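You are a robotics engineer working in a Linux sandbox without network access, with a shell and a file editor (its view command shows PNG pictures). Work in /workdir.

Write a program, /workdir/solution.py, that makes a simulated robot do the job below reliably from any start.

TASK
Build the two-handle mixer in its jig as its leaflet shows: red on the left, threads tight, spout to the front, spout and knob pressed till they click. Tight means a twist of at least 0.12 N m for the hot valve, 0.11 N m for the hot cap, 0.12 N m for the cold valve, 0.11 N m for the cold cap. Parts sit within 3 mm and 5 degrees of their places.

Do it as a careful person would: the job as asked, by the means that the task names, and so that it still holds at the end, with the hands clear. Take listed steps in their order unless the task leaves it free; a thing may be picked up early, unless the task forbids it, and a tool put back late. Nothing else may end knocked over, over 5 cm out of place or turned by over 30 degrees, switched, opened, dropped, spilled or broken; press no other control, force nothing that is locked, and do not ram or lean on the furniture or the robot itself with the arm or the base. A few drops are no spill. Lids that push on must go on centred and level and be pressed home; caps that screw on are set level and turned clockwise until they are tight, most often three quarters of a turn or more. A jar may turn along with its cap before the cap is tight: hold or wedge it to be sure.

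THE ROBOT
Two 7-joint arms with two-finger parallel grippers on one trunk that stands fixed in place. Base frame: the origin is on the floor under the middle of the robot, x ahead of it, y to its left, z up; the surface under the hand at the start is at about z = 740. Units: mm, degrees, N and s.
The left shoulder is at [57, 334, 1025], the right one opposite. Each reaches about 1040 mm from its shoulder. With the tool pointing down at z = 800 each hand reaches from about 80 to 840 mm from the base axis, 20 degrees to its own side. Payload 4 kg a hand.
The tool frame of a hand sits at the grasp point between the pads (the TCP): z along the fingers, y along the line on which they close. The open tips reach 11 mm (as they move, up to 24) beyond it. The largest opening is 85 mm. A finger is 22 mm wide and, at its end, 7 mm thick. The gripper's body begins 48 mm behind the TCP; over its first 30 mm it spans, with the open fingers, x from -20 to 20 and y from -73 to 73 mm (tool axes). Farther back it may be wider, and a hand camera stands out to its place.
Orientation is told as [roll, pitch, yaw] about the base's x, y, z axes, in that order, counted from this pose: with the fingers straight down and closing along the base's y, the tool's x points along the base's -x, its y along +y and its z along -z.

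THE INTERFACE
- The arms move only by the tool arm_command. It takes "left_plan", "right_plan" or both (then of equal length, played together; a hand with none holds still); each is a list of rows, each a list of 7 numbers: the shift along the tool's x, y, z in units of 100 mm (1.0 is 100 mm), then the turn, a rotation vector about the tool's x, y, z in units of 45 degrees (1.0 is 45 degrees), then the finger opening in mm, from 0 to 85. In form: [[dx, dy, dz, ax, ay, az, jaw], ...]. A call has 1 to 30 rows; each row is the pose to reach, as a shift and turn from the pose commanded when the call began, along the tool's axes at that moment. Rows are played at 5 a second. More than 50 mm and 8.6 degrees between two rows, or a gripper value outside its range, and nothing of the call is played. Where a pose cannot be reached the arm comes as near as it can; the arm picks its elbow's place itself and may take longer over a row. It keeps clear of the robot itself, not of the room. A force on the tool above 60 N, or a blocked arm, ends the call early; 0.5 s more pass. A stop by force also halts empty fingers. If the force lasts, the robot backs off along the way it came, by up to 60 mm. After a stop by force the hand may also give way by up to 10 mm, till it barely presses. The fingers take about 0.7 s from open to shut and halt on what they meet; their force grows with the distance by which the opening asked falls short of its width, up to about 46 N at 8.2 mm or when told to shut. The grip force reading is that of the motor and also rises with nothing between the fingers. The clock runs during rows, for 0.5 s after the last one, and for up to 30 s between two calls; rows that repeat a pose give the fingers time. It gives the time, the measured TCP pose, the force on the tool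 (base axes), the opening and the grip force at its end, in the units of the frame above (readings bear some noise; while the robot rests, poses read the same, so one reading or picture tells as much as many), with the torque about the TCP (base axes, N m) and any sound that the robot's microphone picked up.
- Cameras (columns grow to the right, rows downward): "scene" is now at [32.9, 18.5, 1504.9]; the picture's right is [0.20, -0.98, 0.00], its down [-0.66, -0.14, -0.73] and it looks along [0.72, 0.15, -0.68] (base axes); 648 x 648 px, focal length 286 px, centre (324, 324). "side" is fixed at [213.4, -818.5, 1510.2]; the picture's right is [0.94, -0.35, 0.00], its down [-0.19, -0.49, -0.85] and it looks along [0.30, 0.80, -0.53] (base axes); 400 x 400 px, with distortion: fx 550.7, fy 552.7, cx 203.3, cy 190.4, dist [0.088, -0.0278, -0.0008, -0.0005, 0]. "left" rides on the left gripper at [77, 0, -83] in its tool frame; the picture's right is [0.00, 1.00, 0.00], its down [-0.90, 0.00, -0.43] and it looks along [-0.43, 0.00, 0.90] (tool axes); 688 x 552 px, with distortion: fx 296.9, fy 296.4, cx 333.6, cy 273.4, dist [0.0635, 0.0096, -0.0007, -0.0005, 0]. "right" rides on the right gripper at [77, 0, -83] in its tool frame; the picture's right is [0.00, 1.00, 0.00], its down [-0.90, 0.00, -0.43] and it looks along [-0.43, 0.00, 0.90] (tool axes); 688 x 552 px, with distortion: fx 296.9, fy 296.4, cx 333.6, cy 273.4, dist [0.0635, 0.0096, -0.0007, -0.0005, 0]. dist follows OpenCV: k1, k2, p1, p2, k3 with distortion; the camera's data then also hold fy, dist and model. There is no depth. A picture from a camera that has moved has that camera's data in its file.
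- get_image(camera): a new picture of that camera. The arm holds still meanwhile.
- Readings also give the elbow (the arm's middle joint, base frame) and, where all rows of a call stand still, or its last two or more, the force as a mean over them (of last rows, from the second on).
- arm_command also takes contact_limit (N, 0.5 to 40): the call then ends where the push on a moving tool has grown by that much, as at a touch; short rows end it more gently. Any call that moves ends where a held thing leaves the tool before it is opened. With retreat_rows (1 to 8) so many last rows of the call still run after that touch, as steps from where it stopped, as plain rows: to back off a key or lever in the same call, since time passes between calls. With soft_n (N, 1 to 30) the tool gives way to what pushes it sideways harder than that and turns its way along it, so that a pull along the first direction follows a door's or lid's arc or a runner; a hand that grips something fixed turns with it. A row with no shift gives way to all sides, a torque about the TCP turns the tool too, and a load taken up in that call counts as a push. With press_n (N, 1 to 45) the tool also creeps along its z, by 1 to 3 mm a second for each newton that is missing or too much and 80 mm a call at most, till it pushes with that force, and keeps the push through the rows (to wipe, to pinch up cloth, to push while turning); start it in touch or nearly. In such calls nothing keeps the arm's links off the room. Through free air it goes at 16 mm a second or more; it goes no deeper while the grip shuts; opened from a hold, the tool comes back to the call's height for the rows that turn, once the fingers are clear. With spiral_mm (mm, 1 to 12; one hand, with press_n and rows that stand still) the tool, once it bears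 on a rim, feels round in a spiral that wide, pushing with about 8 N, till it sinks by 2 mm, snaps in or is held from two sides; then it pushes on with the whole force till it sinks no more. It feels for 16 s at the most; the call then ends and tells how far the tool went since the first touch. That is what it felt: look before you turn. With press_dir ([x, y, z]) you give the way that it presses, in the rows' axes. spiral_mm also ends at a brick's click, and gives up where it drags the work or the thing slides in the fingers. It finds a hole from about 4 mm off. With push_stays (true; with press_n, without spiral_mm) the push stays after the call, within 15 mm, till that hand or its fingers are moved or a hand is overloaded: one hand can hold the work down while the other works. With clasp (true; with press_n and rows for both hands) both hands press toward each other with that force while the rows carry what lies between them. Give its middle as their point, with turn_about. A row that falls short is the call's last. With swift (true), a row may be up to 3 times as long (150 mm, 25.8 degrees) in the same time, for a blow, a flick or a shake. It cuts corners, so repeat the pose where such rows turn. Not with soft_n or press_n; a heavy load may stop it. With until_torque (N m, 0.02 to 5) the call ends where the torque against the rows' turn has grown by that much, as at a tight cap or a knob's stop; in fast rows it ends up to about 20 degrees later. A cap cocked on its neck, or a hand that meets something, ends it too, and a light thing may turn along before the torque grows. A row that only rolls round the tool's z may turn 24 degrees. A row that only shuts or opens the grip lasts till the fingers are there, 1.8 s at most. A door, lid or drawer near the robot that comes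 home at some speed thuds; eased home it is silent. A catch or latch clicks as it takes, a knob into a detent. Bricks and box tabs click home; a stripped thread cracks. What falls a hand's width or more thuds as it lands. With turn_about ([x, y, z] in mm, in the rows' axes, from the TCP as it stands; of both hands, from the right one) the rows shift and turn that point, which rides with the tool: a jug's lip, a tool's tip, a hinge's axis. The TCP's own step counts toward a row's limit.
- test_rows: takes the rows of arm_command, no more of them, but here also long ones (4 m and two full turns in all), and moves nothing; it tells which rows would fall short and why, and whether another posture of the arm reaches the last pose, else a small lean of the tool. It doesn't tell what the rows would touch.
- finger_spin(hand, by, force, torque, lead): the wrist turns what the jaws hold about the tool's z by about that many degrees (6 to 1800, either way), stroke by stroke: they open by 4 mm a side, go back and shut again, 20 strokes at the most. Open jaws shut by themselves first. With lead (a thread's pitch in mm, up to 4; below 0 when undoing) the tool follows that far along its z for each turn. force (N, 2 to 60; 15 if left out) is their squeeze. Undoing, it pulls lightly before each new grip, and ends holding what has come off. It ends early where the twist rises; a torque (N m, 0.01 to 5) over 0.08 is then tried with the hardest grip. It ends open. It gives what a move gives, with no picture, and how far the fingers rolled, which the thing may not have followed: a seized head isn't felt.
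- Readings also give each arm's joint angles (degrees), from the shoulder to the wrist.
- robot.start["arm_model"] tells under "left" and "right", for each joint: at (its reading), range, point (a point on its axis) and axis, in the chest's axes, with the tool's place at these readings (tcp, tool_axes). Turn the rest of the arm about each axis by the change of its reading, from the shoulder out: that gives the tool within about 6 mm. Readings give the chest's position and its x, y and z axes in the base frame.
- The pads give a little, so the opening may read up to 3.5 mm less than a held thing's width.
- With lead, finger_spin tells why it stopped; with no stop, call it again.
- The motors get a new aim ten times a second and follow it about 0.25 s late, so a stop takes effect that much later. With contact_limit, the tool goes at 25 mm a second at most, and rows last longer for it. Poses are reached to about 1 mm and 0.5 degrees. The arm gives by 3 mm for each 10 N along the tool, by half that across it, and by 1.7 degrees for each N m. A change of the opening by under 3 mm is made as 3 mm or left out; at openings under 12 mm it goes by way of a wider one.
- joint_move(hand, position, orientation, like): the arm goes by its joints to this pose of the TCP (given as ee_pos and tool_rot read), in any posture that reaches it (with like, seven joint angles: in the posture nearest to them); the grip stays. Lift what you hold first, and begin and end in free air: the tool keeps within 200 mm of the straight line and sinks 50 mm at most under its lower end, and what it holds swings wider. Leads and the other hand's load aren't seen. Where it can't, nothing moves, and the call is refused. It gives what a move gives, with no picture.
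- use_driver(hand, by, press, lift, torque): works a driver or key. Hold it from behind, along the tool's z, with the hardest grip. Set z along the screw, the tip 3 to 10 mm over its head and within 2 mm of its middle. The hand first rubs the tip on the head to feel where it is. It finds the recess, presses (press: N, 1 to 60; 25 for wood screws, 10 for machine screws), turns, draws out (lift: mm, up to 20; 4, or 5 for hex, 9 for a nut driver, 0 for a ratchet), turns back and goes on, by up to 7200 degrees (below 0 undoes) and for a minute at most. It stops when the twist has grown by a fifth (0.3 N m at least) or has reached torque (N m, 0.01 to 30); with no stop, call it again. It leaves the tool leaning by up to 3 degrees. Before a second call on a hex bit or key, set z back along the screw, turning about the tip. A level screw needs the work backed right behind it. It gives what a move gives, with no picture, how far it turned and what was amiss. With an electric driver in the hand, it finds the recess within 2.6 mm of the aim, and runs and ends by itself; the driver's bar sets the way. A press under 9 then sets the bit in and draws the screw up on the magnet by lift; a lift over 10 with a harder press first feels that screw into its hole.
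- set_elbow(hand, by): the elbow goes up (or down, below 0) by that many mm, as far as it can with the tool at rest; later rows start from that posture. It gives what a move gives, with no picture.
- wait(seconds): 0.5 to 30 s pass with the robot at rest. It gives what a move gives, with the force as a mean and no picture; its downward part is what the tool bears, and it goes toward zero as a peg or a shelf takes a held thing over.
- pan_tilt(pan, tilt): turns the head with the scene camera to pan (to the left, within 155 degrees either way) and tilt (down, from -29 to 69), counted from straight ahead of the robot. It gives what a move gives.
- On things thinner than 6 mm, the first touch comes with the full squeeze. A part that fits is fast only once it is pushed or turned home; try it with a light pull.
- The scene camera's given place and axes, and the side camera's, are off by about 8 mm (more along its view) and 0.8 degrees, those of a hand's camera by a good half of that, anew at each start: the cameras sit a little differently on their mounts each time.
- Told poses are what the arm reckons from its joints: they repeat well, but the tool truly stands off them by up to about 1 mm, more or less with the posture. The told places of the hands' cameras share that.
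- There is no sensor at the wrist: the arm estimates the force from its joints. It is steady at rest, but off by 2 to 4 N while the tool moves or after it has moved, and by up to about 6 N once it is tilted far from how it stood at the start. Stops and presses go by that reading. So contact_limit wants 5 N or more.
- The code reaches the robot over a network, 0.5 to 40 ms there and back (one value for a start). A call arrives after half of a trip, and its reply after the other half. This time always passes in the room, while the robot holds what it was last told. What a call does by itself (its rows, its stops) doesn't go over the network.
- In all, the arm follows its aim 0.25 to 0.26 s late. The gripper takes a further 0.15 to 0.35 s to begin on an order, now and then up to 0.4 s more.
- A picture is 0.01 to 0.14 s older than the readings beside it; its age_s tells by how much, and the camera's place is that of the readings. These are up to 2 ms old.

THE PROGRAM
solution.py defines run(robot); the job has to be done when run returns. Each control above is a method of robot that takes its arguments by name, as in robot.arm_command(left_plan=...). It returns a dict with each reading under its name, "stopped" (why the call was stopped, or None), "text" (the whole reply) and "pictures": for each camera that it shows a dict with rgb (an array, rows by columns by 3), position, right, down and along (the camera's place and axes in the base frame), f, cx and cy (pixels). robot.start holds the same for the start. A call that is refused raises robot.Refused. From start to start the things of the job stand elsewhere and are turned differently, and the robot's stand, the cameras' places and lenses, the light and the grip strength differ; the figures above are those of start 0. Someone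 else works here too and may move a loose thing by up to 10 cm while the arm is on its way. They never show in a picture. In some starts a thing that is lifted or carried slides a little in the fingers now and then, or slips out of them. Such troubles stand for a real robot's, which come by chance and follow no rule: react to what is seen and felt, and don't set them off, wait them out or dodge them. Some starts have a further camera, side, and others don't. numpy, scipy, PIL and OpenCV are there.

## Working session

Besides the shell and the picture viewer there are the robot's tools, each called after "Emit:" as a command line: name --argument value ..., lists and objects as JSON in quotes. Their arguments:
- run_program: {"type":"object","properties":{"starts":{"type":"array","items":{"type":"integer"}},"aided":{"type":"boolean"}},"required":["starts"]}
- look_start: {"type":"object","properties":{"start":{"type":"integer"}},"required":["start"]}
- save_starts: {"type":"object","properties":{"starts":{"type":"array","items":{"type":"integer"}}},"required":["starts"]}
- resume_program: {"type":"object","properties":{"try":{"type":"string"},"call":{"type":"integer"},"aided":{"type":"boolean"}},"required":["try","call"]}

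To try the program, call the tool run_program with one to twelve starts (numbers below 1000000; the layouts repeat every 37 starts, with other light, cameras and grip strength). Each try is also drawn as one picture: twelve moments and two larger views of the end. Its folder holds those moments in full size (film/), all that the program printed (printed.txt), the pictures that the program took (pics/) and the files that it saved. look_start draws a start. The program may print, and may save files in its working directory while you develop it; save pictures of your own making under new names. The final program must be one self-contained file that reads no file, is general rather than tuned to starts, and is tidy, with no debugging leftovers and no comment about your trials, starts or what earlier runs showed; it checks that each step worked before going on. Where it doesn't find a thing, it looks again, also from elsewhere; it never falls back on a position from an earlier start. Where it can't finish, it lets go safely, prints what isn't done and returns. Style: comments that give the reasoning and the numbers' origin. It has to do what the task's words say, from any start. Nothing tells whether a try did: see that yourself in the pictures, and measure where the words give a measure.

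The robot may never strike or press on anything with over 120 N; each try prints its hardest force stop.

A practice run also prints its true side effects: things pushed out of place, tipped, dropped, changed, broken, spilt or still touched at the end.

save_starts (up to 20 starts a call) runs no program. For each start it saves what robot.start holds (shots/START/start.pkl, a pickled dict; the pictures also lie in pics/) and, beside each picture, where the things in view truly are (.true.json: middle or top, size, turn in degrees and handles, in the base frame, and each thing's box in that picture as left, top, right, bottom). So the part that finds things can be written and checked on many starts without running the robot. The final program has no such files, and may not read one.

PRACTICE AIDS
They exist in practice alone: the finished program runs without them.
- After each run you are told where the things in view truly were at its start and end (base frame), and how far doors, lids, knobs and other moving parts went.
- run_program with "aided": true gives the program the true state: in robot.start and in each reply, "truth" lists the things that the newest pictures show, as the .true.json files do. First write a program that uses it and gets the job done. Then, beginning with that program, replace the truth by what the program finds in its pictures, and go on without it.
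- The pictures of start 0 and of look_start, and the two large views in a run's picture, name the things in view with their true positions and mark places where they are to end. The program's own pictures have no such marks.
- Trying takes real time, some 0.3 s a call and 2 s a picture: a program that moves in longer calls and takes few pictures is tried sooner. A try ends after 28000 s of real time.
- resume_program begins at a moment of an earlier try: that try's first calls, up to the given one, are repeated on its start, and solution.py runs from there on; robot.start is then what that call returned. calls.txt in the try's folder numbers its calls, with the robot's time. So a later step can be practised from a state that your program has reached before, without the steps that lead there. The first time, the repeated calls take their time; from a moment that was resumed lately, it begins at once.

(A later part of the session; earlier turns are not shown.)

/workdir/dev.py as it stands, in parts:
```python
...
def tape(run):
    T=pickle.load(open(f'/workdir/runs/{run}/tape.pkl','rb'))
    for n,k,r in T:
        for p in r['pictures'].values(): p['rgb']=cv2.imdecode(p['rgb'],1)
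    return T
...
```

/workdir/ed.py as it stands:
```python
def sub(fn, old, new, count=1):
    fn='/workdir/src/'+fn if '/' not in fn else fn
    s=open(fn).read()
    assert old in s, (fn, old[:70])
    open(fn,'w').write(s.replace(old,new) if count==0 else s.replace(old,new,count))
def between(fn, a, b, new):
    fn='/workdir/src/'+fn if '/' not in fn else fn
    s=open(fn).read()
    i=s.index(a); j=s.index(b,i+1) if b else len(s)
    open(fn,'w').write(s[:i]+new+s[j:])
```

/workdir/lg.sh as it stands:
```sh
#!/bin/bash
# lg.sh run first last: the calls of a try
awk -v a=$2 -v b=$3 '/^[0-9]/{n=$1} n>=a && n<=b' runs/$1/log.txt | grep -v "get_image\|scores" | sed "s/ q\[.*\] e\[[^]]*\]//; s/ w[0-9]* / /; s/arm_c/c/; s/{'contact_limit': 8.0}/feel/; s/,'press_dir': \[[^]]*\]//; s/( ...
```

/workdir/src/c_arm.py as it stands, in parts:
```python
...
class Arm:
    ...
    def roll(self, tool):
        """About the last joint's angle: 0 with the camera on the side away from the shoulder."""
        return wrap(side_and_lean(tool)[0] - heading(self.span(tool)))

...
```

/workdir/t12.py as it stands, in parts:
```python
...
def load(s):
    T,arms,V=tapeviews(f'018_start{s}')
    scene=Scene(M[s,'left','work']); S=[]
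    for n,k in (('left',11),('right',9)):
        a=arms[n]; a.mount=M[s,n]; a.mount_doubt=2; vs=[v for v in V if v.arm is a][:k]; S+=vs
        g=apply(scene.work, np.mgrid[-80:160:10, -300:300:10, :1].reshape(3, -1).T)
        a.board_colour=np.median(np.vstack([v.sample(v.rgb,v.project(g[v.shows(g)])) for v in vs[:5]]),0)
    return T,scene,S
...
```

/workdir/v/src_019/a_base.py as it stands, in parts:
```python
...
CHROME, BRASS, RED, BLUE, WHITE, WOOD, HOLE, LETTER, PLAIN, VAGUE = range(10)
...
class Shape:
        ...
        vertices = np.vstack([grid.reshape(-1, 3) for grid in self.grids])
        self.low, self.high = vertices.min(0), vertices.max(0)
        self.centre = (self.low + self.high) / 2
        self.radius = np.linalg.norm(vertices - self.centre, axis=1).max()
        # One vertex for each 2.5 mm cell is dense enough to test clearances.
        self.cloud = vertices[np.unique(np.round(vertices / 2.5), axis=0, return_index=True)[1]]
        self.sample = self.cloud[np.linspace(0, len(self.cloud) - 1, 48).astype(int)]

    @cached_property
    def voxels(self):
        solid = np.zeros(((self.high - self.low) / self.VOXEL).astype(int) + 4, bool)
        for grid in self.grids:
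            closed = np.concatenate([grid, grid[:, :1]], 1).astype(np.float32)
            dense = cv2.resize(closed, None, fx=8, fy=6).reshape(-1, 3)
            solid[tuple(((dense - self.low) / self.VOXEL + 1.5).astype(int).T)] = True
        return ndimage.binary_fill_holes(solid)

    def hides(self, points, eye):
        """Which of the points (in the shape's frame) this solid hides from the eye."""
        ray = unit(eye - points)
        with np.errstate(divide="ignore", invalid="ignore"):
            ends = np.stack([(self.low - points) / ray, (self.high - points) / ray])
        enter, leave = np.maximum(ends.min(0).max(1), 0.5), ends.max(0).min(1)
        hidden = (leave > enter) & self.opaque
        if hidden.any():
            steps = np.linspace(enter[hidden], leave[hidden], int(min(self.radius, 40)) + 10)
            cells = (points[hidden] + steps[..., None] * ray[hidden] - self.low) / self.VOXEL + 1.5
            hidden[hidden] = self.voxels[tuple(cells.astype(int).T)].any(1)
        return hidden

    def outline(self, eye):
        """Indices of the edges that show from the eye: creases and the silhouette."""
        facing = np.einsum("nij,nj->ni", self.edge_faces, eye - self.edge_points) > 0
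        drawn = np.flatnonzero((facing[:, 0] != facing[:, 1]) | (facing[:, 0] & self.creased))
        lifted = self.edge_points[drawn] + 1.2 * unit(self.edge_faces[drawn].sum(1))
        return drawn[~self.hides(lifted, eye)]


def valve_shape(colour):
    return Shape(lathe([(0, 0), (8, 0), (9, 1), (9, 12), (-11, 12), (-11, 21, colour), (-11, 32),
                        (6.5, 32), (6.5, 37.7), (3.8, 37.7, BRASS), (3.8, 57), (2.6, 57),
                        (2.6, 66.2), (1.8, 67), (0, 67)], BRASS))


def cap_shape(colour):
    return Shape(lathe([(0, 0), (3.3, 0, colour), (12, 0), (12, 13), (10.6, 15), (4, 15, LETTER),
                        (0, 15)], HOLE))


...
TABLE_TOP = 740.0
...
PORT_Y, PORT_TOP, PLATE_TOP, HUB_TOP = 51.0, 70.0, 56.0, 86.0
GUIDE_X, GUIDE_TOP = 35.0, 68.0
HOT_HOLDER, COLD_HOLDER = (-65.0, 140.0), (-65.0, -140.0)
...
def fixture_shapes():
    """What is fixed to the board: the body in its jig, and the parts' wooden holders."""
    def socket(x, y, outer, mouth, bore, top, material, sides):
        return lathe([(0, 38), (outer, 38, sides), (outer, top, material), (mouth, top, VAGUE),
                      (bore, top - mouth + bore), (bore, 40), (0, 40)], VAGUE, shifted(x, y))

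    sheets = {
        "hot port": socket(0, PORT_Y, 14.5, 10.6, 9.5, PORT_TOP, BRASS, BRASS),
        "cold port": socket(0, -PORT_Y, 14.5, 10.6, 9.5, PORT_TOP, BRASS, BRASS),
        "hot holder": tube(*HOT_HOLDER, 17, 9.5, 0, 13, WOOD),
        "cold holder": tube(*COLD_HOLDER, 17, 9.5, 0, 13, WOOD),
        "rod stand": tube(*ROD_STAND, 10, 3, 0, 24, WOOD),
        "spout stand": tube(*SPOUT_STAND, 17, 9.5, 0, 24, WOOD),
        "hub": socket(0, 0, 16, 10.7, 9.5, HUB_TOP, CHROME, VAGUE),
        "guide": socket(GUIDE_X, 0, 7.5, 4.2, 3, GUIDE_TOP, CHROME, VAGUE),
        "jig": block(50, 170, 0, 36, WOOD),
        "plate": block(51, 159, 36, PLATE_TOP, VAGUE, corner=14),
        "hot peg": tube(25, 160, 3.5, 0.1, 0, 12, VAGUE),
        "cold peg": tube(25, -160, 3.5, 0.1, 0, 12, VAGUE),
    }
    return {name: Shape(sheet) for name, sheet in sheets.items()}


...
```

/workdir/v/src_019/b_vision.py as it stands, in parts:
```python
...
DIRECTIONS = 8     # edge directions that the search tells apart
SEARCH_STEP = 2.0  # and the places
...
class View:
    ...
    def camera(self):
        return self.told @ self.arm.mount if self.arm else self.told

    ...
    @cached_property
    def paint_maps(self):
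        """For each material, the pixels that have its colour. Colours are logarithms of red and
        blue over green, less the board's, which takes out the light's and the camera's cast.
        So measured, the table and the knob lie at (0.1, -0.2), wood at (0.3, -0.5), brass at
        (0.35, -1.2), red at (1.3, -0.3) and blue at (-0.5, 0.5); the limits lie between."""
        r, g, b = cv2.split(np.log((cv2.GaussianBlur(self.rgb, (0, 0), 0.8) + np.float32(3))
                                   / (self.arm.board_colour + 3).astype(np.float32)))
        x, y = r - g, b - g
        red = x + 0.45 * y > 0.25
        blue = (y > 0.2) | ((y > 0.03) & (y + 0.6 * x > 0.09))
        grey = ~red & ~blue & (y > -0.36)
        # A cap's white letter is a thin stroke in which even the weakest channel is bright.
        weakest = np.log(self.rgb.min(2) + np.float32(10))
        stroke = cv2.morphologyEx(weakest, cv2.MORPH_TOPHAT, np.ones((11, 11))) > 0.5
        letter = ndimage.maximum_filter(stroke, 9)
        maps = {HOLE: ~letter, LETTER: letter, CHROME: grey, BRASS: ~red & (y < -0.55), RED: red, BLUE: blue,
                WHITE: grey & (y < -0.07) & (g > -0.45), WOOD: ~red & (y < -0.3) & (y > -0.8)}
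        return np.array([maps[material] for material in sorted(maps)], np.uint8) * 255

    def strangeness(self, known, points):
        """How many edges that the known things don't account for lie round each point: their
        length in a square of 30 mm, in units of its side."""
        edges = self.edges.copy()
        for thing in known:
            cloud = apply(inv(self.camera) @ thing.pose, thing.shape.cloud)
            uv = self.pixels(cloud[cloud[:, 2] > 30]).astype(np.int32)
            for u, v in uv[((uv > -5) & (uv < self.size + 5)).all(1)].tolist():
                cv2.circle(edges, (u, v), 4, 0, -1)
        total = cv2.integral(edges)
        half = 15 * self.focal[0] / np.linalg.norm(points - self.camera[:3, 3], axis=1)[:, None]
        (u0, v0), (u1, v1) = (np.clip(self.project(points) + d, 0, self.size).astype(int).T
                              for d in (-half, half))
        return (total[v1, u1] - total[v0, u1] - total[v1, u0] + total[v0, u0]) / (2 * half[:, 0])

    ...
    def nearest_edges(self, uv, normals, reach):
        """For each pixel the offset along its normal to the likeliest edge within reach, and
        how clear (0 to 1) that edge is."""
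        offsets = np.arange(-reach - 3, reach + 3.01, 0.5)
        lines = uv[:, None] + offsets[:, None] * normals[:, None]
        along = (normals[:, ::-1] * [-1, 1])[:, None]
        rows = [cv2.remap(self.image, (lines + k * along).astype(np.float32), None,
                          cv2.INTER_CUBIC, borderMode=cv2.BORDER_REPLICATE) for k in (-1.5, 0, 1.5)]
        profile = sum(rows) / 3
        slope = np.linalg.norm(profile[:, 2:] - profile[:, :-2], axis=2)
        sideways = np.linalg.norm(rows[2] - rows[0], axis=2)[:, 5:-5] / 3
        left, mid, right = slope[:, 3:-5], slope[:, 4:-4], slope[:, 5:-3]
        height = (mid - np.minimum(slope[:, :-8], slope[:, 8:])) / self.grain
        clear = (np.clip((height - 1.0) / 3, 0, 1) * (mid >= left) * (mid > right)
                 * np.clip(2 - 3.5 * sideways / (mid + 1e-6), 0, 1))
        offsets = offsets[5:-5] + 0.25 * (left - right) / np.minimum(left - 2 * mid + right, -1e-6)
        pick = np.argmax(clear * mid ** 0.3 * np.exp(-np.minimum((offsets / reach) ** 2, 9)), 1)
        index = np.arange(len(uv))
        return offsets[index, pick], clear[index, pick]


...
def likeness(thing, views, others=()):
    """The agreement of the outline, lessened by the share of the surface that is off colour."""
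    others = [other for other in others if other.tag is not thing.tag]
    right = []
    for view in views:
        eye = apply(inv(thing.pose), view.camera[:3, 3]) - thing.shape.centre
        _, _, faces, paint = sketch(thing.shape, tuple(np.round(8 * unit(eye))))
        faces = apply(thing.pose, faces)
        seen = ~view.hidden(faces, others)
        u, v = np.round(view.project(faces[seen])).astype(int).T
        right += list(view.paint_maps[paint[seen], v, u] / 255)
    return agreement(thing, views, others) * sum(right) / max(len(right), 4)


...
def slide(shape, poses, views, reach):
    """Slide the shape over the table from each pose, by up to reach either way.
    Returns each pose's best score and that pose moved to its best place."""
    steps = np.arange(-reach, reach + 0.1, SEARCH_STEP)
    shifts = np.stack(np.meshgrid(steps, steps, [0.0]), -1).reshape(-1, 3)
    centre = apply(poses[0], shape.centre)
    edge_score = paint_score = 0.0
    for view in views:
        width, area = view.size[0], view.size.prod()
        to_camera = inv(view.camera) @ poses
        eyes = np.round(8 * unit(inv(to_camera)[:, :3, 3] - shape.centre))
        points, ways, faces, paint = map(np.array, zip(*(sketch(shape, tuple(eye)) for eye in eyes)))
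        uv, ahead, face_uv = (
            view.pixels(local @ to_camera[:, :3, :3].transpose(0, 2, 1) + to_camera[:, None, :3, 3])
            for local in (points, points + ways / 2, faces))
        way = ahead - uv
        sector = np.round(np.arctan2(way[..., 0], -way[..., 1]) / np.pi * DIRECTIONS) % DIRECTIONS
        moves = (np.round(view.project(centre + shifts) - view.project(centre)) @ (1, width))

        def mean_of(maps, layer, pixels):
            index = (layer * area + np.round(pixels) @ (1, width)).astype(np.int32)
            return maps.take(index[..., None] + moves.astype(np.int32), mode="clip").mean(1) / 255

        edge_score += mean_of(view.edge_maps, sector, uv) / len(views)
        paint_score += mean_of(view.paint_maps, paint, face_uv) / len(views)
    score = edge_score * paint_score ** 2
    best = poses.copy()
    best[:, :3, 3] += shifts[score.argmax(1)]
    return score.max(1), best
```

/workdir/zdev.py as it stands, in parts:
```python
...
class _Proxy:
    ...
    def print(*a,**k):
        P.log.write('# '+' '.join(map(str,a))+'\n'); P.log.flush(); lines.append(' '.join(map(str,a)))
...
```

View /workdir/v/a.png

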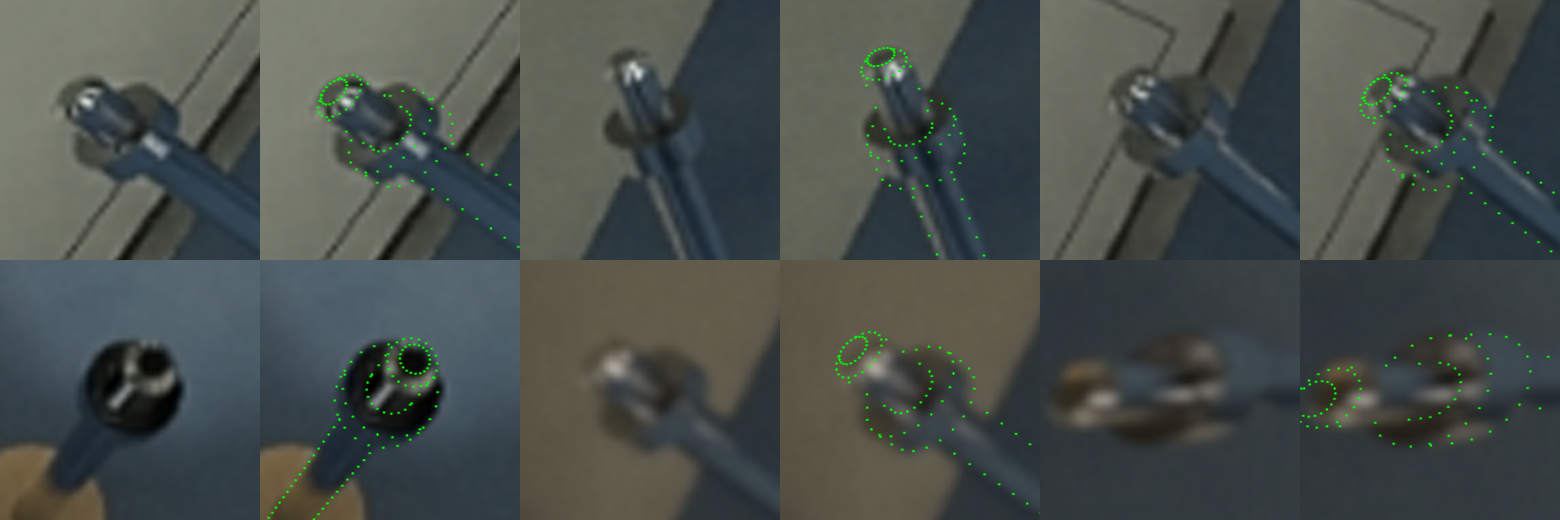

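```bash
cd /workdir && for s in 0 1 7 13 25 26; do grep "^#   in hand\|^#   insert\|^#   spiral\|^#   scores" runs/020_start$s/log.txt | sed 's/^# *//; s/  */ /g; s/\[ /[/g' | awk -v s=$s '/^scores/{a=$2" "$3} /^in hand/{b=$0} /^insert/{sub(/ \[.*/,"");print $0" | s"s" | "a" "b} /^spiral/{}' ; done | sed 's/insert //; s/in hand//' | sort | cut -c1-110
```

```text
cold cap 0.3 | s1 | [73.6 73.6]  0.74 [-0.1 -0. -0.6] [-0. 0.8 -0. ]
cold cap 1.3 | s7 | [47. 47.]  0.47 [-0. -0. 0.2] [-0. 0.5 0. ]
cold cap 3.8 | s13 | [46.6 46.7]  0.47 [-0.1 -0. -1.1] [0. 0.6 0. ]
cold cap 3.9 | s26 | [61.2 61.2]  0.61 [-0.1 -0.1 0. ] [0. 0.7 -0. ]
cold cap 4.8 | s0 | [48.9 48.9]  0.49 [-0. -0. 0.1] [0. 0.1 0. ]
cold handle -0.7 | s26 | [54.2 54.2]  0.54 [-0.1 -0. 0.1] [0. 0.5 -0. ]
cold handle 0.6 | s0 | [42.6 42.6]  0.43 [-0.1 -0. -0.5] [0. 0.5 0. ]
cold handle 0.8 | s7 | [52.2 59.3]  0.52 [-0.1 -0. -2.2] [0. 0.7 -0. ]
cold handle 17.5 | s1 | [47.6 47.8]  0.48 [-0. -0.1 0.7] [0. 0.2 0. ]
cold handle 4.5 | s13 | [40.1 40.1]  0.4 [-0.1 0.1 0.3] [-0. 0.9 -0. ]
cold shroud -0.1 | s1 | [24.2 25.7]  0.24 [-0.1 -0. -0.7] [0. 0.4 -0. ]
cold shroud -0.9 | s25 | [29.2 29.9]  0.29 [0.2 0.1 -2.1] [-0. -0.6 -0. ]
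cold shroud -0.9 | s26 | [73.5 73.5]  0.73 [0.2 -0. -0. ] [-0. -0.6 -0. ]
cold shroud -1.2 | s13 | [57. 56.7]  0.57 [-0.1 0. -2.6] [0. 0.1 -0. ]
cold shroud 0.1 | s7 | [69. 69.]  0.69 [-0. 0.1 -0.4] [-0. 0.1 0. ]
cold shroud 0.8 | s0 | [38.6 38.6]  0.39 [0. -0.1 -0.6] [0. 0. 0.]
cold valve -0.0 | s7 | [51.8 51.8]  0.52 [0. 0.2 -0.9] [-0. -0. -0.]
cold valve -0.2 | s1 | [60.1 60.1]  0.6 [0.3 0. 0.4] [0. -0.4 -0. ]
cold valve -0.4 | s26 | [61.5 61.5]  0.61 [0.1 -0.1 1. ] [0. -0.1 0. ]
cold valve -1.4 | s25 | [44.5 45.4]  0.45 [-0.3 0.1 -1.6] [-0. 0.4 -0. ]
cold valve 0.4 | s13 | [38.4 38.4]  0.38 [0. 0.1 -0.4] [-0. -0.1 -0. ]
cold valve 1.5 | s0 | [62.4 62.4]  0.62 [0.7 -0.2 0.1] [0. -1.2 0. ]
hot cap -1.0 | s13 | [66.8 66.  0.67 [-0.2 0. -1.8] [0. 1. -0.]
hot cap 0.1 | s0 | [64.8 61.6]  0.65 [-0.1 -0. -1.3] [0. 0.4 -0. ]
hot cap 0.4 | s26 | [78.5 78.5]  0.78 [-0.1 0. -0.2] [-0. 0.5 -0. ]
hot cap 1.2 | s7 | [51.5 51.5]  0.51 [0. 0. 0.9] [-0. -0.1 0. ]
hot cap 2.3 | s1 | [61.8 61.8]  0.62 [-0.1 0. 1.7] [-0. 0.8 0. ]
hot handle 0.3 | s25 | [54.2 53.5]  0.54 [0. 0. -1.3] [-0. -0.1 0. ]
hot handle 0.4 | s7 | [43.4 46.9]  0.43 [-0. 0. -1.2] [-0. 0.1 0. ]
hot handle 0.5 | s0 | [49.3 49.3]  0.49 [-0. -0.1 -1.1] [0. 0.1 -0. ]
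hot handle 0.7 | s13 | [53.9 49.4]  0.54 [-0.2 -0. -1.4] [0. 1. -0.]
hot handle 0.9 | s1 | [48.5 48.5]  0.49 [-0. -0.1 -0.5] [0. 0.3 -0. ]
hot handle 1.5 | s26 | [47.3 47.3]  0.47 [-0.1 -0.1 0.4] [0. 0.5 -0. ]
hot handle 4.0 | s25 | [33.9 33.9]  0.34 [-0. 0. 1.] [-0. 0.4 -0. ]
hot handle 5.1 | s25 | [40.6 42.  0.41 [-0.2 0. 0.2] [-0. 1. -0.]
hot handle 7.8 | s25 | [33.3 33.3]  0.33 [-0.1 0. 0.3] [0. 0.5 0. ]
hot handle 9.3 | s25 | [31.5 32.  0.31 [-0.1 0. 0.5] [-0. 0.5 0. ]
hot shroud -1.1 | s25 | [40.1 42.3]  0.4 [0.1 0.1 -2.4] [-0. -0.3 -0. ]
hot shroud 0.0 | s7 | [71. 76.1]  0.71 [0. 0. -0.8] [-0. -0.3 -0. ]
hot shroud 0.9 | s13 | [75. 75.]  0.75 [-0.3 -0.1 -0.3] [0. 0.8 -0. ]
hot shroud 1.4 | s26 | [62.4 68.4]  0.62 [-0.2 -0.1 0.6] [0. 0.7 -0. ]
hot shroud 1.7 | s0 | [61.4 65.7]  0.61 [-0. -0.1 -2.5] [0. 0. 0.]
hot shroud 2.0 | s1 | [42.3 42.3]  0.42 [-0.3 -0.1 1.8] [0. 0.9 -0. ]
hot valve -0.0 | s0 | [40.8 40.8]  0.41 [0.1 -0.1 -0.2] [0. -0.2 0. ]
hot valve -0.5 | s7 | [59.2 60.2]  0.59 [-0.4 -0.1 -0.8] [0. 0.7 0. ]
hot valve -0.6 | s1 | [51.9 53.7]  0.52 [0. 0. -1.1] [-0. 0. -0.]
hot valve -0.7 | s13 | [60.1 58.7]  0.6 [0.2 -0.1 -1.6] [0. -0.3 -0. ]
hot valve -1.4 | s25 | [23.9 21.  0.24 [0.1 0. -1. ] [0. -0.1 0. ]
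hot valve 0.4 | s26 | [44.8 44.8]  0.45 [-0. 0. 0.6] [0. 0. -0.]
knob -2.1 | s26 | [25.8 27.  0.26 [-0. -0. -0.9] [0. 0.2 0. ]
knob 0.2 | s13 | [36.4 36.4]  0.36 [-0. -0. 0.5] [0. 0.2 -0. ]
knob 0.4 | s1 | [27.8 32.7]  0.33 [-1.4 0. -0.3] [0. 3.1 -0. ]
knob 1.0 | s7 | [71.4 71.4]  0.71 [-0. -0. 0.2] [0. 0. -0.]
knob 3.3 | s0 | [39.6 53.8]  0.54 [-0.1 -0. -3. ] [0. 0.4 0. ]
ring -0.4 | s13 | [65.4 60.5]  0.65 [-0.1 -0.2 -1.6] [0. 0.7 -0. ]
ring -0.5 | s7 | [62.2 65.3]  0.62 [0.1 0. -1.3] [-0. -0.8 0. ]
ring -0.8 | s26 | [64.7 67.5]  0.65 [-0.2 0. 0.5] [0. 1.7 -0. ]
ring -3.1 | s1 | [55.9 55.1]  0.56 [-0.1 0.2 -0.9] [-0. 0.3 -0. ]
ring -3.5 | s0 | [63.6 61.  0.64 [0. 0.2 -0.9] [-0. -0.4 -0. ]
rod -0.6 | s7 | [46.1 44.9]  0.46 [0.6 0. -0.2] [-0. -0.7 0. ]
rod -2.8 | s26 | [30.1 36.3]  0.36 [-0. -0. -2.9] [0. 0. -0.]
rod 1.2 | s13 | [41. 43.5]  0.41 [1. -0. -0.2] [-0. -1.3 -0. ]
rod 11.4 | s1 | [18.1 27.4]  0.27 [5.8 -0. -6.1] [0. -3.1 0. ]
rod 20.2 | s1 | [17.2 25.2]  0.25 [5.7 -0. -3.3] [-0. -3.4 0. ]
rod 22.1 | s0 | [22.6 29.2]  0.29 [4.9 -0. -3. ] [0. -2.4 0. ]
spout -1.8 | s7 | [72.4 72.4]  0.72 [-0.5 0. -1.1] [0. 0.5 -0.2]
spout -2.1 | s26 | [59.4 59.4]  0.59 [0.4 -0. 0. ] [0. -0.1 -0.5]
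spout -2.4 | s0 | [56.7 56.7]  0.57 [-0.7 0.1 -0.5] [0. 0.3 0.4]
spout -3.2 | s13 | [65.2 72.2]  0.65 [0.2 0. -1.7] [-0. 0. -0.3]
spout -3.9 | s1 | [54.2 62.2]  0.54 [0.4 -0. -2.9] [0. -0.4 0.2]
```

```bash
cd /workdir && for s in 0 1 13 25 26; do echo == $s; grep -A5 "^#   insert .* \([3-9]\|[0-9][0-9]\)\.[0-9] \[" runs/020_start$s/log.txt | grep -v "insert rod" | grep "insert\|spiral" | sed "s/ q\[.*\] e\[[^]]*\]//; s/ w[0-9]* / /; s/arm_c/c/; s/,'press_dir': \[[^]]*\]//; s/{'press_n': 12,//; s/tool went since the first touch//" | cut -c1-170; done; ./lg.sh 020_start0 255 275
```

```text
== 0
#   insert cold cap 4.8 [650.8 150.8]
309 t783.3 L c6 'spiral_mm': 4} [650.7,99.5,896.8] [1.0,3.8,140.0] F[-4.0,-0.6,-0.6] T-0.04 g24.0 ['the left : [1.7,-0.6,-4.0]','stopped in row 6 (left hand): it sank and
#   spiral 0.6 [ 1.8 -1.7  0.6]
357 t923.4 L c6 'spiral_mm': 4} [686.0,155.7,887.9] [-0.3,23.0,87.9] F[-3.3,3.4,8.6] T-0.05 g9.6 ['the left : [-0.1,0.3,-2.4]']
#   spiral -3.8 [-0.1  1.7 -3.8]
#   insert knob 3.3 [650.4 150.3]
381 t987.5 L c6 'spiral_mm': 4} [686.0,149.1,906.3] [0.3,20.0,-170.4] F[-0.4,0.0,7.8] T-0.07 g14.7 ['the left : [0.4,-0.4,0.0]']
#   spiral -2.9 [ 0.2 -0.5 -2.9]
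== 1
#   insert cold handle 17.5 [649.5   0.1]
239 t625.3 R c6 'spiral_mm': 4} [650.1,-51.2,871.9] [0.3,-0.3,134.7] F[-2.3,1.0,0.4] T0.11 g32.1 ['the right : [0.7,0.1,0.1]','stopped in row 6 (right hand): it sank and 
#   spiral 0.7 [ 0.8 -0.2  0.7]
355 t918.0 R c6 'spiral_mm': 4} [683.4,-2.0,910.2] [0.1,18.7,-110.5] F[1.5,1.3,7.2] T0.07 g9.7 ['the right : [-0.3,1.8,-2.5]']
#   spiral 17.4 [ 0.2  2.8 17.4]
364 t948.3 R c6 'spiral_mm': 4} [682.4,-5.2,883.7] [0.0,21.5,-111.1] F[0.9,0.8,7.3] T0.08 g9.7 ['the right : [-0.6,-0.6,-1.8]']
#   spiral -9.8 [ -1.7  -1.6 -14.8]
== 13
#   insert cold handle 4.5 [700.9  49.3]
255 t628.3 R c6 'spiral_mm': 4} [698.1,-3.7,875.7] [1.1,8.9,-135.0] F[-0.1,2.1,0.1] T-0.13 g32.5 ['the right : [-0.5,0.2,-3.4]','stopped in row 6 (right hand): it sank an
#   spiral 1.1 [-0.4  0.4  1.1]
#   insert cold cap 3.8 [701.   49.3]
330 t804.8 R c6 'spiral_mm': 4} [698.3,-3.0,897.9] [0.0,8.3,-150.0] F[-5.3,-1.9,0.6] T-0.07 g23.5 ['the right : [1.0,0.1,-4.2]','stopped in row 6 (right hand): it sank an
#   spiral -0.4 [ 0.3  0.6 -0.4]
== 25
#   insert hot handle 9.3 [698.7  99.7]
212 t506.0 L c6 'spiral_mm': 4} [697.2,153.7,877.1] [-0.1,11.9,134.3] F[1.2,1.7,1.4] T0.15 g31.9 ['the left : [0.9,-0.6,-6.3]','stopped in row 6 (left hand): it sank and 
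#   spiral 3.1 [ 2.4 -0.8  3.1]
#   insert hot handle 7.8 [698.7  99.9]
221 t532.6 L c6 'spiral_mm': 4} [696.8,154.8,876.8] [0.7,12.7,135.2] F[-5.3,-2.1,9.5] T-0.18 g31.9 ['the left : [0.3,0.4,-3.8]']
#   spiral 3.1 [1.6 0.2 3.1]
#   insert hot handle 5.1 [699.  100.3]
423 t1183.8 L c6 'spiral_mm': 4} [694.3,154.6,877.6] [0.1,14.0,134.8] F[11.1,-8.2,5.6] T-0.11 g31.9 ['the left : [-1.8,-0.1,-1.9]']
#   spiral 3.0 [-1.2 -0.3  3. ]
#   insert hot handle 4.0 [698.5 100.3]
432 t1209.8 L c6 'spiral_mm': 4} [697.3,154.4,877.1] [-0.3,12.9,135.1] F[-4.3,4.7,6.5] T-0.08 g31.9 ['the left : [1.2,-0.3,-0.4]']
#   spiral 3.5 [ 2.1 -0.4  3.5]
== 26
#   insert cold cap 3.9 [600.7   1.5]
294 t747.5 R c6 'spiral_mm': 4} [599.4,-49.6,895.0] [0.2,-0.2,119.0] F[1.0,-13.3,7.2] T-0.07 g23.6 ['the right : [-1.0,0.1,-4.8]']
#   spiral -1.0 [-1.3  0.1 -1. ]
255 t641.1 L c3 feel [561.9,456.9,777.4] [-0.1,-0.5,-76.0] F[-2.0,3.5,-1.8] T-0.11 g33.9 
256 t642.6 L c1  [562.0,456.8,777.9] [0.0,-0.5,-76.0] F[-1.8,3.5,-1.3] T-0.1 g23.7 
257 t643.9 L c3  [561.4,457.3,813.4] [0.0,-0.5,-76.0] F[-0.1,1.4,0.8] T-0.19 g23.7 
258 t648.7 L c20  [651.6,201.6,910.7] [-0.2,-0.1,160.1] F[-2.3,1.5,1.0] T-0.06 g23.7 
#   in hand 0.65 [-0.1 -0.  -1.3] [ 0.   0.4 -0. ]
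260 t650.1 L c1  [650.7,201.9,907.1] [0.0,-0.4,159.9] F[-1.3,1.9,0.8] T-0.05 g23.7 
261 t651.6 L c2 feel [651.0,201.5,901.2] [0.0,-0.4,159.9] F[-2.7,2.3,0.6] T-0.03 g23.7 ["stopped in row 2 : touch
262 t652.6 L c1 feel [650.4,201.4,897.1] [0.1,-0.2,159.9] F[-0.4,0.2,4.0] T-0.01 g23.7 
#   insert hot cap 0.1 [650.  150.8]
263 t654.3 L c1  [650.5,201.3,897.1] [0.0,-0.3,159.9] F[-0.4,1.4,-0.2] T-0.03 g34.4 
264 t655.6 L c3  [650.2,202.2,933.8] [0.0,-0.3,159.9] F[-1.1,0.8,0.4] T-0.11 g34.4 
# measure hot cap 2.6 0.81 tilt 0.0 yaw -0.3 [650.3 151. ]
# screw hot cap left 300 0
266 t661.3 L c21  [649.9,201.9,935.7] [-0.1,0.2,-40.3] F[-1.4,3.4,0.2] T-0.15 g34.4 
268 t662.5 L c1  [650.6,200.3,917.9] [-0.1,0.1,-40.4] F[0.3,2.1,1.9] T-0.04 g34.4 
269 t664.1 L c3 feel [650.9,201.3,895.5] [-0.2,0.2,-40.5] F[-0.3,0.5,0.9] T0.09 g34.4 
270 t665.6 L c1  [650.8,201.1,896.0] [0.0,0.2,-40.5] F[-0.6,0.0,1.3] T0.06 g23.7 
271 t672.3 L c30 {'until_torque': 0.35} [650.5,201.7,895.5] [0.1,0.0,83.1] F[-1.8,1.7,1.2] T-0.11 g23.7 
272 t674.6 L c8 {'until_torque': 0.35} [650.7,201.4,895.4] [-0.1,-0.2,19.7] F[-0.7,3.9,1.4] T-0.1 g23.7 
#   stroke 300  23.7 23.7
273 t675.9 L c1  [650.8,200.8,895.5] [0.0,-0.2,19.7] F[-1.4,2.5,1.6] T-0.1 g34.4 
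274 t682.6 L c30  [650.9,201.4,895.3] [0.2,0.0,-103.4] F[-0.8,1.8,-0.8] T-0.15 g34.4 
275 t685.0 L c8  [650.1,201.1,895.9] [0.1,-0.1,-40.3] F[-1.4,0.1,1.2] T-0.11 g34.4 
```

```bash
cd /workdir && cat t21.py; for s in 0 1 7 13 26; do echo == $s; grep "^# measure .* handle\|^# screw .* cap" runs/020_start$s/log.txt | sed 's/tilt [0-9.]* //; s/\[.*//' | tr '\n' ';'; echo; grep -A200 "^# screw hot cap" runs/020_start$s/log.txt | grep "stroke" | awk '{printf "%s%s ", $3, ($4=="stopped"?"*":"")}'; echo; done
```

```text
from dev import *
for run in sys.argv[1:]:
    T,arms,V,scene=calibrated(run)
    log=open(f'runs/{run}/log.txt').read().split('\n'); n=0; ev={}
    for l in log:
        if l[:1].isdigit(): n=int(l.split()[0])
        elif l.startswith(('# plan','# screw','# spout')): ev[n]=l[2:18]
    first=min(n for n,l in ev.items() if 'cold handle' in l)-8
    for n in sorted(set(V)|set(ev)):
        if n<first: continue
        if n in V:
            v=V[n]; out=[]
            for y in (51,-51):
                h=Thing('handle',scene.work@shifted(0,y,96))
                if np.linalg.norm(v.camera[:3,3]-h.centre)<260 and v.shows(h.sample).mean()>.7:
                    f=best_fit(h,[h.pose@turned(Z,a) for a in (-6,0,6,12)],[v],[],spread=(1,1,.5,.1,.1,5))
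                    a=agreement(f,[v]); out.append(f'{heading(f.pose[:3,0]):5.1f}({a:.2f})' if a>.28 else '  -  ')
                else: out.append('  -  ')
            if any('(' in o for o in out): print(n,*out,end=' | ')
        if n in ev: print('\n',ev[n],end=': ')
    print()
== 0
# measure hot handle -0.4 0.51 yaw -0.7 ;# measure cold handle 0.5 0.48 yaw 2.1 ;# screw hot cap left 300 0;# screw cold cap left 290 0;# measure hot handle 0.1 0.36 yaw 3.7 ;# measure cold handle 0.2 0.4 yaw 7.6 ;
300 600 900 1106* 1113* 1119* 290 581 871 1098* 1103* 1111* 
== 1
# measure hot handle 0.5 0.48 yaw -1.1 ;# measure cold handle -0.4 0.5 yaw 1.9 ;# screw hot cap left 300 0;# screw cold cap right 300 0;
300 600 901 1082* 1093* 1101* 300 600 900 1085* 1094* 1119* 
== 7
# measure hot handle -0.3 0.51 yaw 1.7 ;# measure cold handle -0.0 0.48 yaw 0.1 ;# screw hot cap left 300 0;# screw cold cap left 210 0;# measure hot handle 0.4 0.38 yaw 6.6 ;# measure cold handle 0.3 0.42 yaw 8.5 ;
300 601 901 1115* 1118* 1124* 210 420 630 840 1050 1105* 1109* 1120* 
== 13
# measure hot handle -0.2 0.42 yaw 4.0 ;# measure cold handle 0.1 0.42 yaw 1.8 ;# screw hot cap left 250 0;# screw cold cap left 130 20;# measure hot handle -0.2 0.39 yaw 4.3 ;# measure cold handle -0.2 0.4 yaw 8.9 ;
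250 500 750 1000 1103* 1108* 1117* 130 260 390 521 651 781 911 1041 1110* 1119* 1125* 
== 26
# measure hot handle -0.4 0.42 yaw 4.5 ;# measure cold handle 0.0 0.45 yaw 1.2 ;# screw hot cap left 300 0;# screw cold cap right 300 0;# measure hot handle -0.1 0.42 yaw 7.0 ;# measure cold handle -0.5 0.35 yaw 7.2 ;
300 601 901 1087* 1111* 1115* 300 600 900 1102* 1139* 1143* 
```

```bash
cd /workdir && python - <<'E'
import pickle
T=pickle.load(open('runs/020_start1/tape.pkl','rb'))
for i in (398,399,400): print(T[i][1].keys(), T[i][2]['stopped']); print('\n'.join(l for l in T[i][2]['text'].split('\n') if not l.startswith(('right','chest','head')))); print()
E
grep -l "blocked" runs/*/log.txt; grep -h "blocked" runs/*/log.txt | cut -c1-150 | head
```

```text
dict_keys(['left_plan', 'press_n', 'press_dir']) None
time_s: 1012.8
left_ee_pos: [684.6, -0.0, 918.5]
left_tool_rot: [-11.1, 5.6, 89.5]
left_ft_force: [-3.3, 1.3, 33.0]
left_mean force: [-2.82, 1.26, 30.5]
left_torque: [0.0, -0.36, 0.1]
left_finger_gap: 0.0
left_grip_force: 27.6
left_joint angles: [28.2, 52.2, 1.1, 49.2, -0.9, 66.3, 62.7]
left_elbow: [355.9, 177.9, 1282.1]
left joints allow a turn about the tool's z of: [130.0, -260.0]

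dict_keys(['left_plan', 'press_n', 'press_dir']) stopped in row 6 (left hand): the arm was blocked; the commanded pose is now the measured one
time_s: 1015.3
left_ee_pos: [685.8, -0.8, 920.9]
left_tool_rot: [-11.5, 5.8, 89.4]
left_ft_force: [-4.7, 1.2, 4.9]
left_mean force: [-3.51, 2.3, 38.12]
left_torque: [-0.08, -0.3, 0.13]
left_finger_gap: 0.0
left_grip_force: 26.8
left_joint angles: [28.2, 51.9, 0.9, 49.4, -0.7, 65.9, 62.6]
left_elbow: [355.2, 178.0, 1284.0]
left joints allow a turn about the tool's z of: [130.0, -260.0]
stops so far: 1
stopped in row 6 (left hand): the arm was blocked; the commanded pose is now the measured one

dict_keys(['left_plan', 'press_n', 'press_dir']) None
time_s: 1017.2
left_ee_pos: [689.5, -2.5, 918.4]
left_tool_rot: [-13.3, 6.6, 89.2]
left_ft_force: [-9.1, 4.6, 38.8]
left_mean force: [-5.98, 2.74, 24.4]
left_torque: [0.0, 0.07, 0.16]
left_finger_gap: 0.0
left_grip_force: 27.7
left_joint angles: [28.1, 51.2, 0.7, 52.0, -0.4, 62.1, 62.5]
left_elbow: [352.0, 179.8, 1289.0]
left joints allow a turn about the tool's z of: [130.0, -260.0]
heard: snap
stops so far: 1

runs/018_start32/log.txt
runs/020_start1/log.txt
17 t53.5 L arm_c21  [726.5,-153.9,835.2] [39.0,2.3,-130.8] F[0.5,-1.6,2.1] T0.28 g85.2 q[40,59,12,63,-29,21,-63] e[339,99,1239] ['stops so far: 1','st
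<run_path>.Trouble: the left arm stopped: stopped in row 21 (left hand): the arm was blocked (hand on something outside); the commanded pose is now th
399 t1015.3 w2813 L arm_c6 {'press_n': 40,'press_dir': [-0.09758289975913624,0.19160313618494212,0.9766093466062532]} [685.8,-0.8,920.9] [-11.5,5.8,89
```

```bash
cd /workdir && for s in 0 1 7 13 25 26; do echo == $s; awk '/^# screw .* valve/{p=1; printf "\n%s %s: ", $3,$5} /^# plan/{p=0} p&&/stroke/{printf "%s%s(%s>%s) ", $3, ($4=="stopped"?"*":""), $(NF-1), $NF} p&&/^# measure/{printf "M%s ",$5} p&&/^# [a-z]* valve:/{printf "!%s ", $0}' runs/020_start$s/log.txt; echo; done; grep -h "the torque" runs/020_start0/log.txt | cut -c1-330 | sed "s/ q\[.*\] e\[[^]]*\]//" | head -8
```

```text
== 0

hot left: 300(22.1>22.1) 600(22.1>22.1) 900(22.1>22.1) 1143*(22.1>22.7) 1200(22.1>22.1) 1203*(22.1>22.7) 1212*(22.1>24.0) M0.5 
cold left: 300(22.1>22.1) 600(22.1>22.1) 900(22.1>22.1) 1082*(22.1>22.4) 1200(22.1>22.1) 1204*(22.1>22.7) 1326*(22.1>23.2) M0.6 
== 1

hot left: 240(21.9>21.9) 349*(21.9>21.9) 480(21.9>21.9) 720(21.9>21.9) 960(21.9>21.9) 1081*(21.9>21.9) 1083*(21.9>22.7) 1086*(21.9>23.2) 
cold right: 300(21.9>21.9) 600(21.9>21.9) 900(21.9>21.9) 1081*(21.9>22.4) 1083*(21.9>22.4) 1085*(21.9>23.2) 
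== 7

hot left: 300(21.9>21.9) 600(21.9>21.9) 900(21.9>21.9) 1072*(21.9>21.9) 1093*(21.9>24.0) 
cold left: 180(21.9>21.9) 360(21.9>21.9) 540(21.9>21.9) 720(21.9>21.9) 900(21.9>21.9) 1076*(21.9>21.9) 1092*(22.8>24.3) 
== 13

hot left: 240(22.0>22.0) 480(22.0>22.0) 720(22.0>22.0) 960(22.0>22.0) 1082*(22.0>22.3) 1150*(22.0>24.1) 
cold left: 120(22.0>22.0) 240(22.0>22.0) 360(22.0>22.0) 479(22.0>22.0) 599(22.0>22.0) 719(22.0>22.0) 839(22.0>22.0) 959(22.0>22.0) 1079(22.0>22.0) 1199(22.3>22.0) 1202*(22.0>22.3) 1319(22.0>22.0) 1321*(22.0>22.3) 1324*(22.0>22.9) 1439(22.0>22.0) 1441*(22.0>22.3) 1444*(22.0>22.9) 1558(22.0>22.0) M0.4 
== 25

hot left: 240(22.1>22.1) 480(22.1>22.1) 720(22.1>22.1) 960(22.1>22.1) 1082*(22.1>22.4) 1086*(22.1>23.2) 
cold left: 120(22.1>22.1) 240(22.1>22.1) 360(22.1>22.1) 480(22.1>22.1) 599(22.1>22.1) 719(22.1>22.1) 839(22.1>22.1) 959(22.1>22.1) 1079(22.1>22.1) 1082*(22.1>22.4) 1085*(22.1>22.7) 1089*(22.1>23.5) 
== 26

hot left: 240(21.9>21.9) 480(21.9>21.9) 720(21.9>21.9) 960(21.9>21.9) 1082*(21.9>22.4) 1083*(21.9>22.8) 1200(21.9>21.9) 1205*(21.9>22.8) 1273*(21.9>24.0) M0.5 
cold right: 300(21.9>21.9) 600(21.9>21.9) 900(21.9>21.9) 1085*(21.9>22.8) 1087*(21.9>23.1) 
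91 t267.4 w1141 L arm_c8 {'until_torque': 0.35} [650.1,201.2,848.5] [0.0,-0.2,76.3] F[0.7,3.7,0.0] T0.13 g22.7 ['stopped in row 3 (left hand): the torque grew by the amount asked; the commanded pose is now the measured one']
#   stroke 1143 stopped in row 3 (left hand): the torque grew by the amount  22.1 22.7
97 t283.1 w1172 L arm_c30 {'until_torque': 0.35} [650.4,200.9,849.4] [-0.1,0.1,-44.2] F[-1.5,1.8,-1.3] T0.0 g22.7 ['stopped in row 2 (left hand): the torque grew by the amount asked; the commanded pose is now the measured one']
#   stroke 1203 stopped in row 2 (left hand): the torque grew by the amount  22.1 22.7
98 t284.2 w1176 L arm_c30 {'until_torque': 0.35} [650.2,201.0,849.2] [-0.1,0.2,-52.7] F[-2.7,1.4,0.1] T-0.01 g24.0 ['stopped in row 3 (left hand): the torque grew by the amount asked; the commanded pose is now the measured one']
#   stroke 1212 stopped in row 3 (left hand): the torque grew by the amount  22.1 24.0
148 t417.1 w1456 L arm_c30 {'until_torque': 0.35} [650.8,98.6,849.4] [0.2,0.2,128.0] F[-1.6,1.9,0.7] T0.13 g22.4 ['stopped in row 24 (left hand): the torque grew by the amount asked; the commanded pose is now the measured one']
#   stroke 1082 stopped in row 24 (left hand): the torque grew by the amount 22.1 22.4
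```

```bash
cd /workdir && cp -r src v/src_020 && cat > p1.py <<'E'
from ed import *
# guide
sub('a_base.py','GUIDE_X, GUIDE_TOP = 35.0, 68.0','GUIDE_X, GUIDE_TOP = 34.0, 63.0')
sub('a_base.py','socket(GUIDE_X, 0, 7.5, 4.2, 3, GUIDE_TOP','socket(GUIDE_X, 0, 8, 4, 3.3, GUIDE_TOP')
# lighter views
between('b_vision.py','    @cached_property\n    def image(self):','    @cached_property\n    def paint_maps','''    @cached_property
    def image(self):
        """The square root evens out the contrast between shadow and light."""
        roots = cv2.GaussianBlur(np.sqrt(self.rgb.astype(np.float32) + 4), (0, 0), 0.8)
        return (1024 * roots).astype(np.int16)

    def gradient(self):
        """Size and direction of the colour gradient."""
        smooth = cv2.GaussianBlur(self.image.astype(np.float32), (0, 0), 0.6)
        gx, gy = (cv2.Sobel(smooth, -1, *order) / 8 for order in ((1, 0), (0, 1)))
        xx, yy, xy = (np.einsum("ijk,ijk->ij", a, b) for a, b in ((gx, gx), (gy, gy), (gx, gy)))
        size = np.sqrt((xx + yy + np.hypot(xx - yy, 2 * xy)) / 2)
        return size, np.arctan2(2 * xy, xx - yy) / 2

    @cached_property
    def grain(self):
        """Most of a picture is bare board or table, so the median gradient is its noise."""
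        return max(float(np.median(self.gradient()[0][:self.size[1] // 2])), 38.0)

    @cached_property
    def edges(self):
        """Thin edges, from 0 (grain, soft shadows) to 255 (sharp and clear)."""
        size, direction = self.gradient()
        u, v = np.meshgrid(*(np.arange(n, dtype=np.float32) for n in self.size))
        du, dv = np.cos(direction), np.sin(direction)
        beside = {k: cv2.remap(size, u + k * du, v + k * dv, cv2.INTER_LINEAR)
                  for k in (-3, -1, 1, 3)}
        height = (size - np.minimum(beside[-3], beside[3])) / self.grain
        crest = (size >= beside[-1]) & (size > beside[1])
        return (255 * crest * np.clip((height - 1.5) / 3, 0, 1)).astype(np.uint8)

    @cached_property
    def edge_maps(self):
        """For each direction, how near an edge of about that direction is, from 0 to 255.
        The slack is what SEARCH_STEP makes in pixels on the table."""
        slack = SEARCH_STEP * 0.8 * self.focal[0] / (self.camera[2, 3] - TABLE_TOP)
        slack = np.clip(slack, 1.5, 3.5)
        reach = np.arange(-int(2 * slack), int(2 * slack) + 1)
        maps, direction = [], self.gradient()[1]
        for k in range(DIRECTIONS):
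            agree = np.cos(direction - k * np.pi / DIRECTIONS) ** 2
            found = (self.edges * np.clip((agree - 0.72) / 0.2, 0, 1)).astype(np.uint8)
            for axis in (0, 1):
                fading = [cv2.convertScaleAbs(found, alpha=np.exp(-0.5 * (d / slack) ** 2))
                          for d in reach]
                found = np.max([np.roll(image, d, axis) for image, d in zip(fading, reach)], 0)
            maps.append(found)
        return np.array(maps)

''')
between('b_vision.py','    def paint_maps(self):','        r, g, b = ','''    def paints(self):
        """For each pixel, one bit for each material whose colour it has. Colours are logarithms
        of red and blue over green, less the board's, which takes out the light's and the camera's
        cast. So measured, the table and the knob lie at (0.1, -0.2), wood at (0.3, -0.5), brass
        at (0.35, -1.2), red at (1.3, -0.3) and blue at (-0.5, 0.5); the limits lie between."""
''')
between('b_vision.py','        maps = {HOLE: ~letter','    def strangeness','''        maps = {HOLE: ~letter, LETTER: letter, CHROME: grey, RED: red, BLUE: blue,
                BRASS: ~red & (y < -0.55), WOOD: ~red & (y < -0.3) & (y > -0.8),
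                WHITE: grey & (y < -0.07) & (g > -0.45)}
        return sum(found.astype(np.uint8) << material for material, found in maps.items())

''')
sub('b_vision.py','total = cv2.integral(edges)','total = cv2.integral(edges) / 255')
sub('b_vision.py','''        rows = [cv2.remap(self.image, (lines + k * along).astype(np.float32), None,
                          cv2.INTER_CUBIC, borderMode=cv2.BORDER_REPLICATE) for k in (-1.5, 0, 1.5)]
''','''        rows = [cv2.remap(self.image, (lines + k * along).astype(np.float32), None,
                          cv2.INTER_CUBIC, borderMode=cv2.BORDER_REPLICATE).astype(np.float32)
                for k in (-1.5, 0, 1.5)]
''')
sub('b_vision.py','right += list(view.paint_maps[paint[seen], v, u] / 255)','right += list(view.paints[v, u] >> paint[seen] & 1)')
between('b_vision.py','        def mean_of(maps','    score = edge_score','''        def slid(maps, pixels, layer=0):
            index = (layer * area + np.round(pixels) @ (1, width)).astype(np.int32)
            return maps.take(index[..., None] + moves.astype(np.int32), mode="clip")

        edge_score += slid(view.edge_maps, uv, sector).mean(1) / 255 / len(views)
        right = slid(view.paints, face_uv) >> paint[..., None].astype(np.uint8) & 1
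        paint_score += right.mean(1) / len(views)
''')
E
python p1.py && python t27.py 020_start25
```

```text
imports (109, 108)
job (132, 187)
calibrated left 0.63 [699.17 100.04 750.  ]
calibrated right 0.69 [699.17  99.34 750.  ]
missing []
[('cold valve', array([635., -41., 785.])), ('spout', array([839., 286., 831.])), ('rod', array([829., -51., 798.])), ('shroud', array([ 634., -116.,  769.])), ('cold cap', array([ 634., -191.,  758.])), ('shroud', array([565., 338., 765.])), ('ring', array([730., 449., 754.])), ('hot cap', array([566., 461., 748.])), ('handle', array([754., 290., 760.])), ('handle', array([730., -93., 760.])), ('hot valve', array([593., 222., 762.])), ('knob', array([ 744., -176.,  758.]))]
end (323, 332)
```

```bash
cd /workdir && grep -h "spiral_mm" runs/*/log.txt | grep -o "'stopped in[^']*'\|\['the [a-z]* tool went[^']*'\]" | sed 's/[0-9.-]\+/N/g; s/left\|right/H/g' | sort | uniq -c; python - <<'E'
import pickle
for run,i in (('020_start25',212),('020_start25',221),('020_start0',381)):
    T=pickle.load(open(f'/workdir/runs/{run}/tape.pkl','rb'))
    print(T[i][2]['stopped'],'|',[l for l in T[i][2]['text'].split('\n') if not l.startswith(('right','left_','chest','head'))], [k for k in T[i][2] if not k.startswith(('left_','right_'))])
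E
```

```text
      7 'stopped in row N (H hand): it sank and bears again,or is held from two sides; the commanded pose is now the measured one'
      8 ['the H tool went since the first touch: [N,N,N]']
stopped in row 6 (left hand): it sank and bears again, or is held from two sides; the commanded pose is now the measured one | ['time_s: 506.0', "left joints allow a turn about the tool's z of: [170.0, -240.0]", 'the left tool went since the first touch: [0.9, -0.6, -6.3]', 'stopped in row 6 (left hand): it sank and bears again, or is held from two sides; the commanded pose is now the measured one'] ['stopped', 'text', 'time_s', "left joints allow a turn about the tool's z of", 'the left tool went since the first touch', 'chest position', 'chest axes', 'head pan, tilt', 'stopped in row 6 (left hand)', 'pictures']
None | ['time_s: 532.6', "left joints allow a turn about the tool's z of: [170.0, -240.0]", 'the left tool went since the first touch: [0.3, 0.4, -3.8]'] ['stopped', 'text', 'time_s', "left joints allow a turn about the tool's z of", 'the left tool went since the first touch', 'chest position', 'chest axes', 'head pan, tilt', 'pictures']
None | ['time_s: 987.5', "left joints allow a turn about the tool's z of: [240.0, -180.0]", 'the left tool went since the first touch: [0.4, -0.4, 0.0]'] ['stopped', 'text', 'time_s', "left joints allow a turn about the tool's z of", 'the left tool went since the first touch', 'chest position', 'chest axes', 'head pan, tilt', 'pictures']
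```

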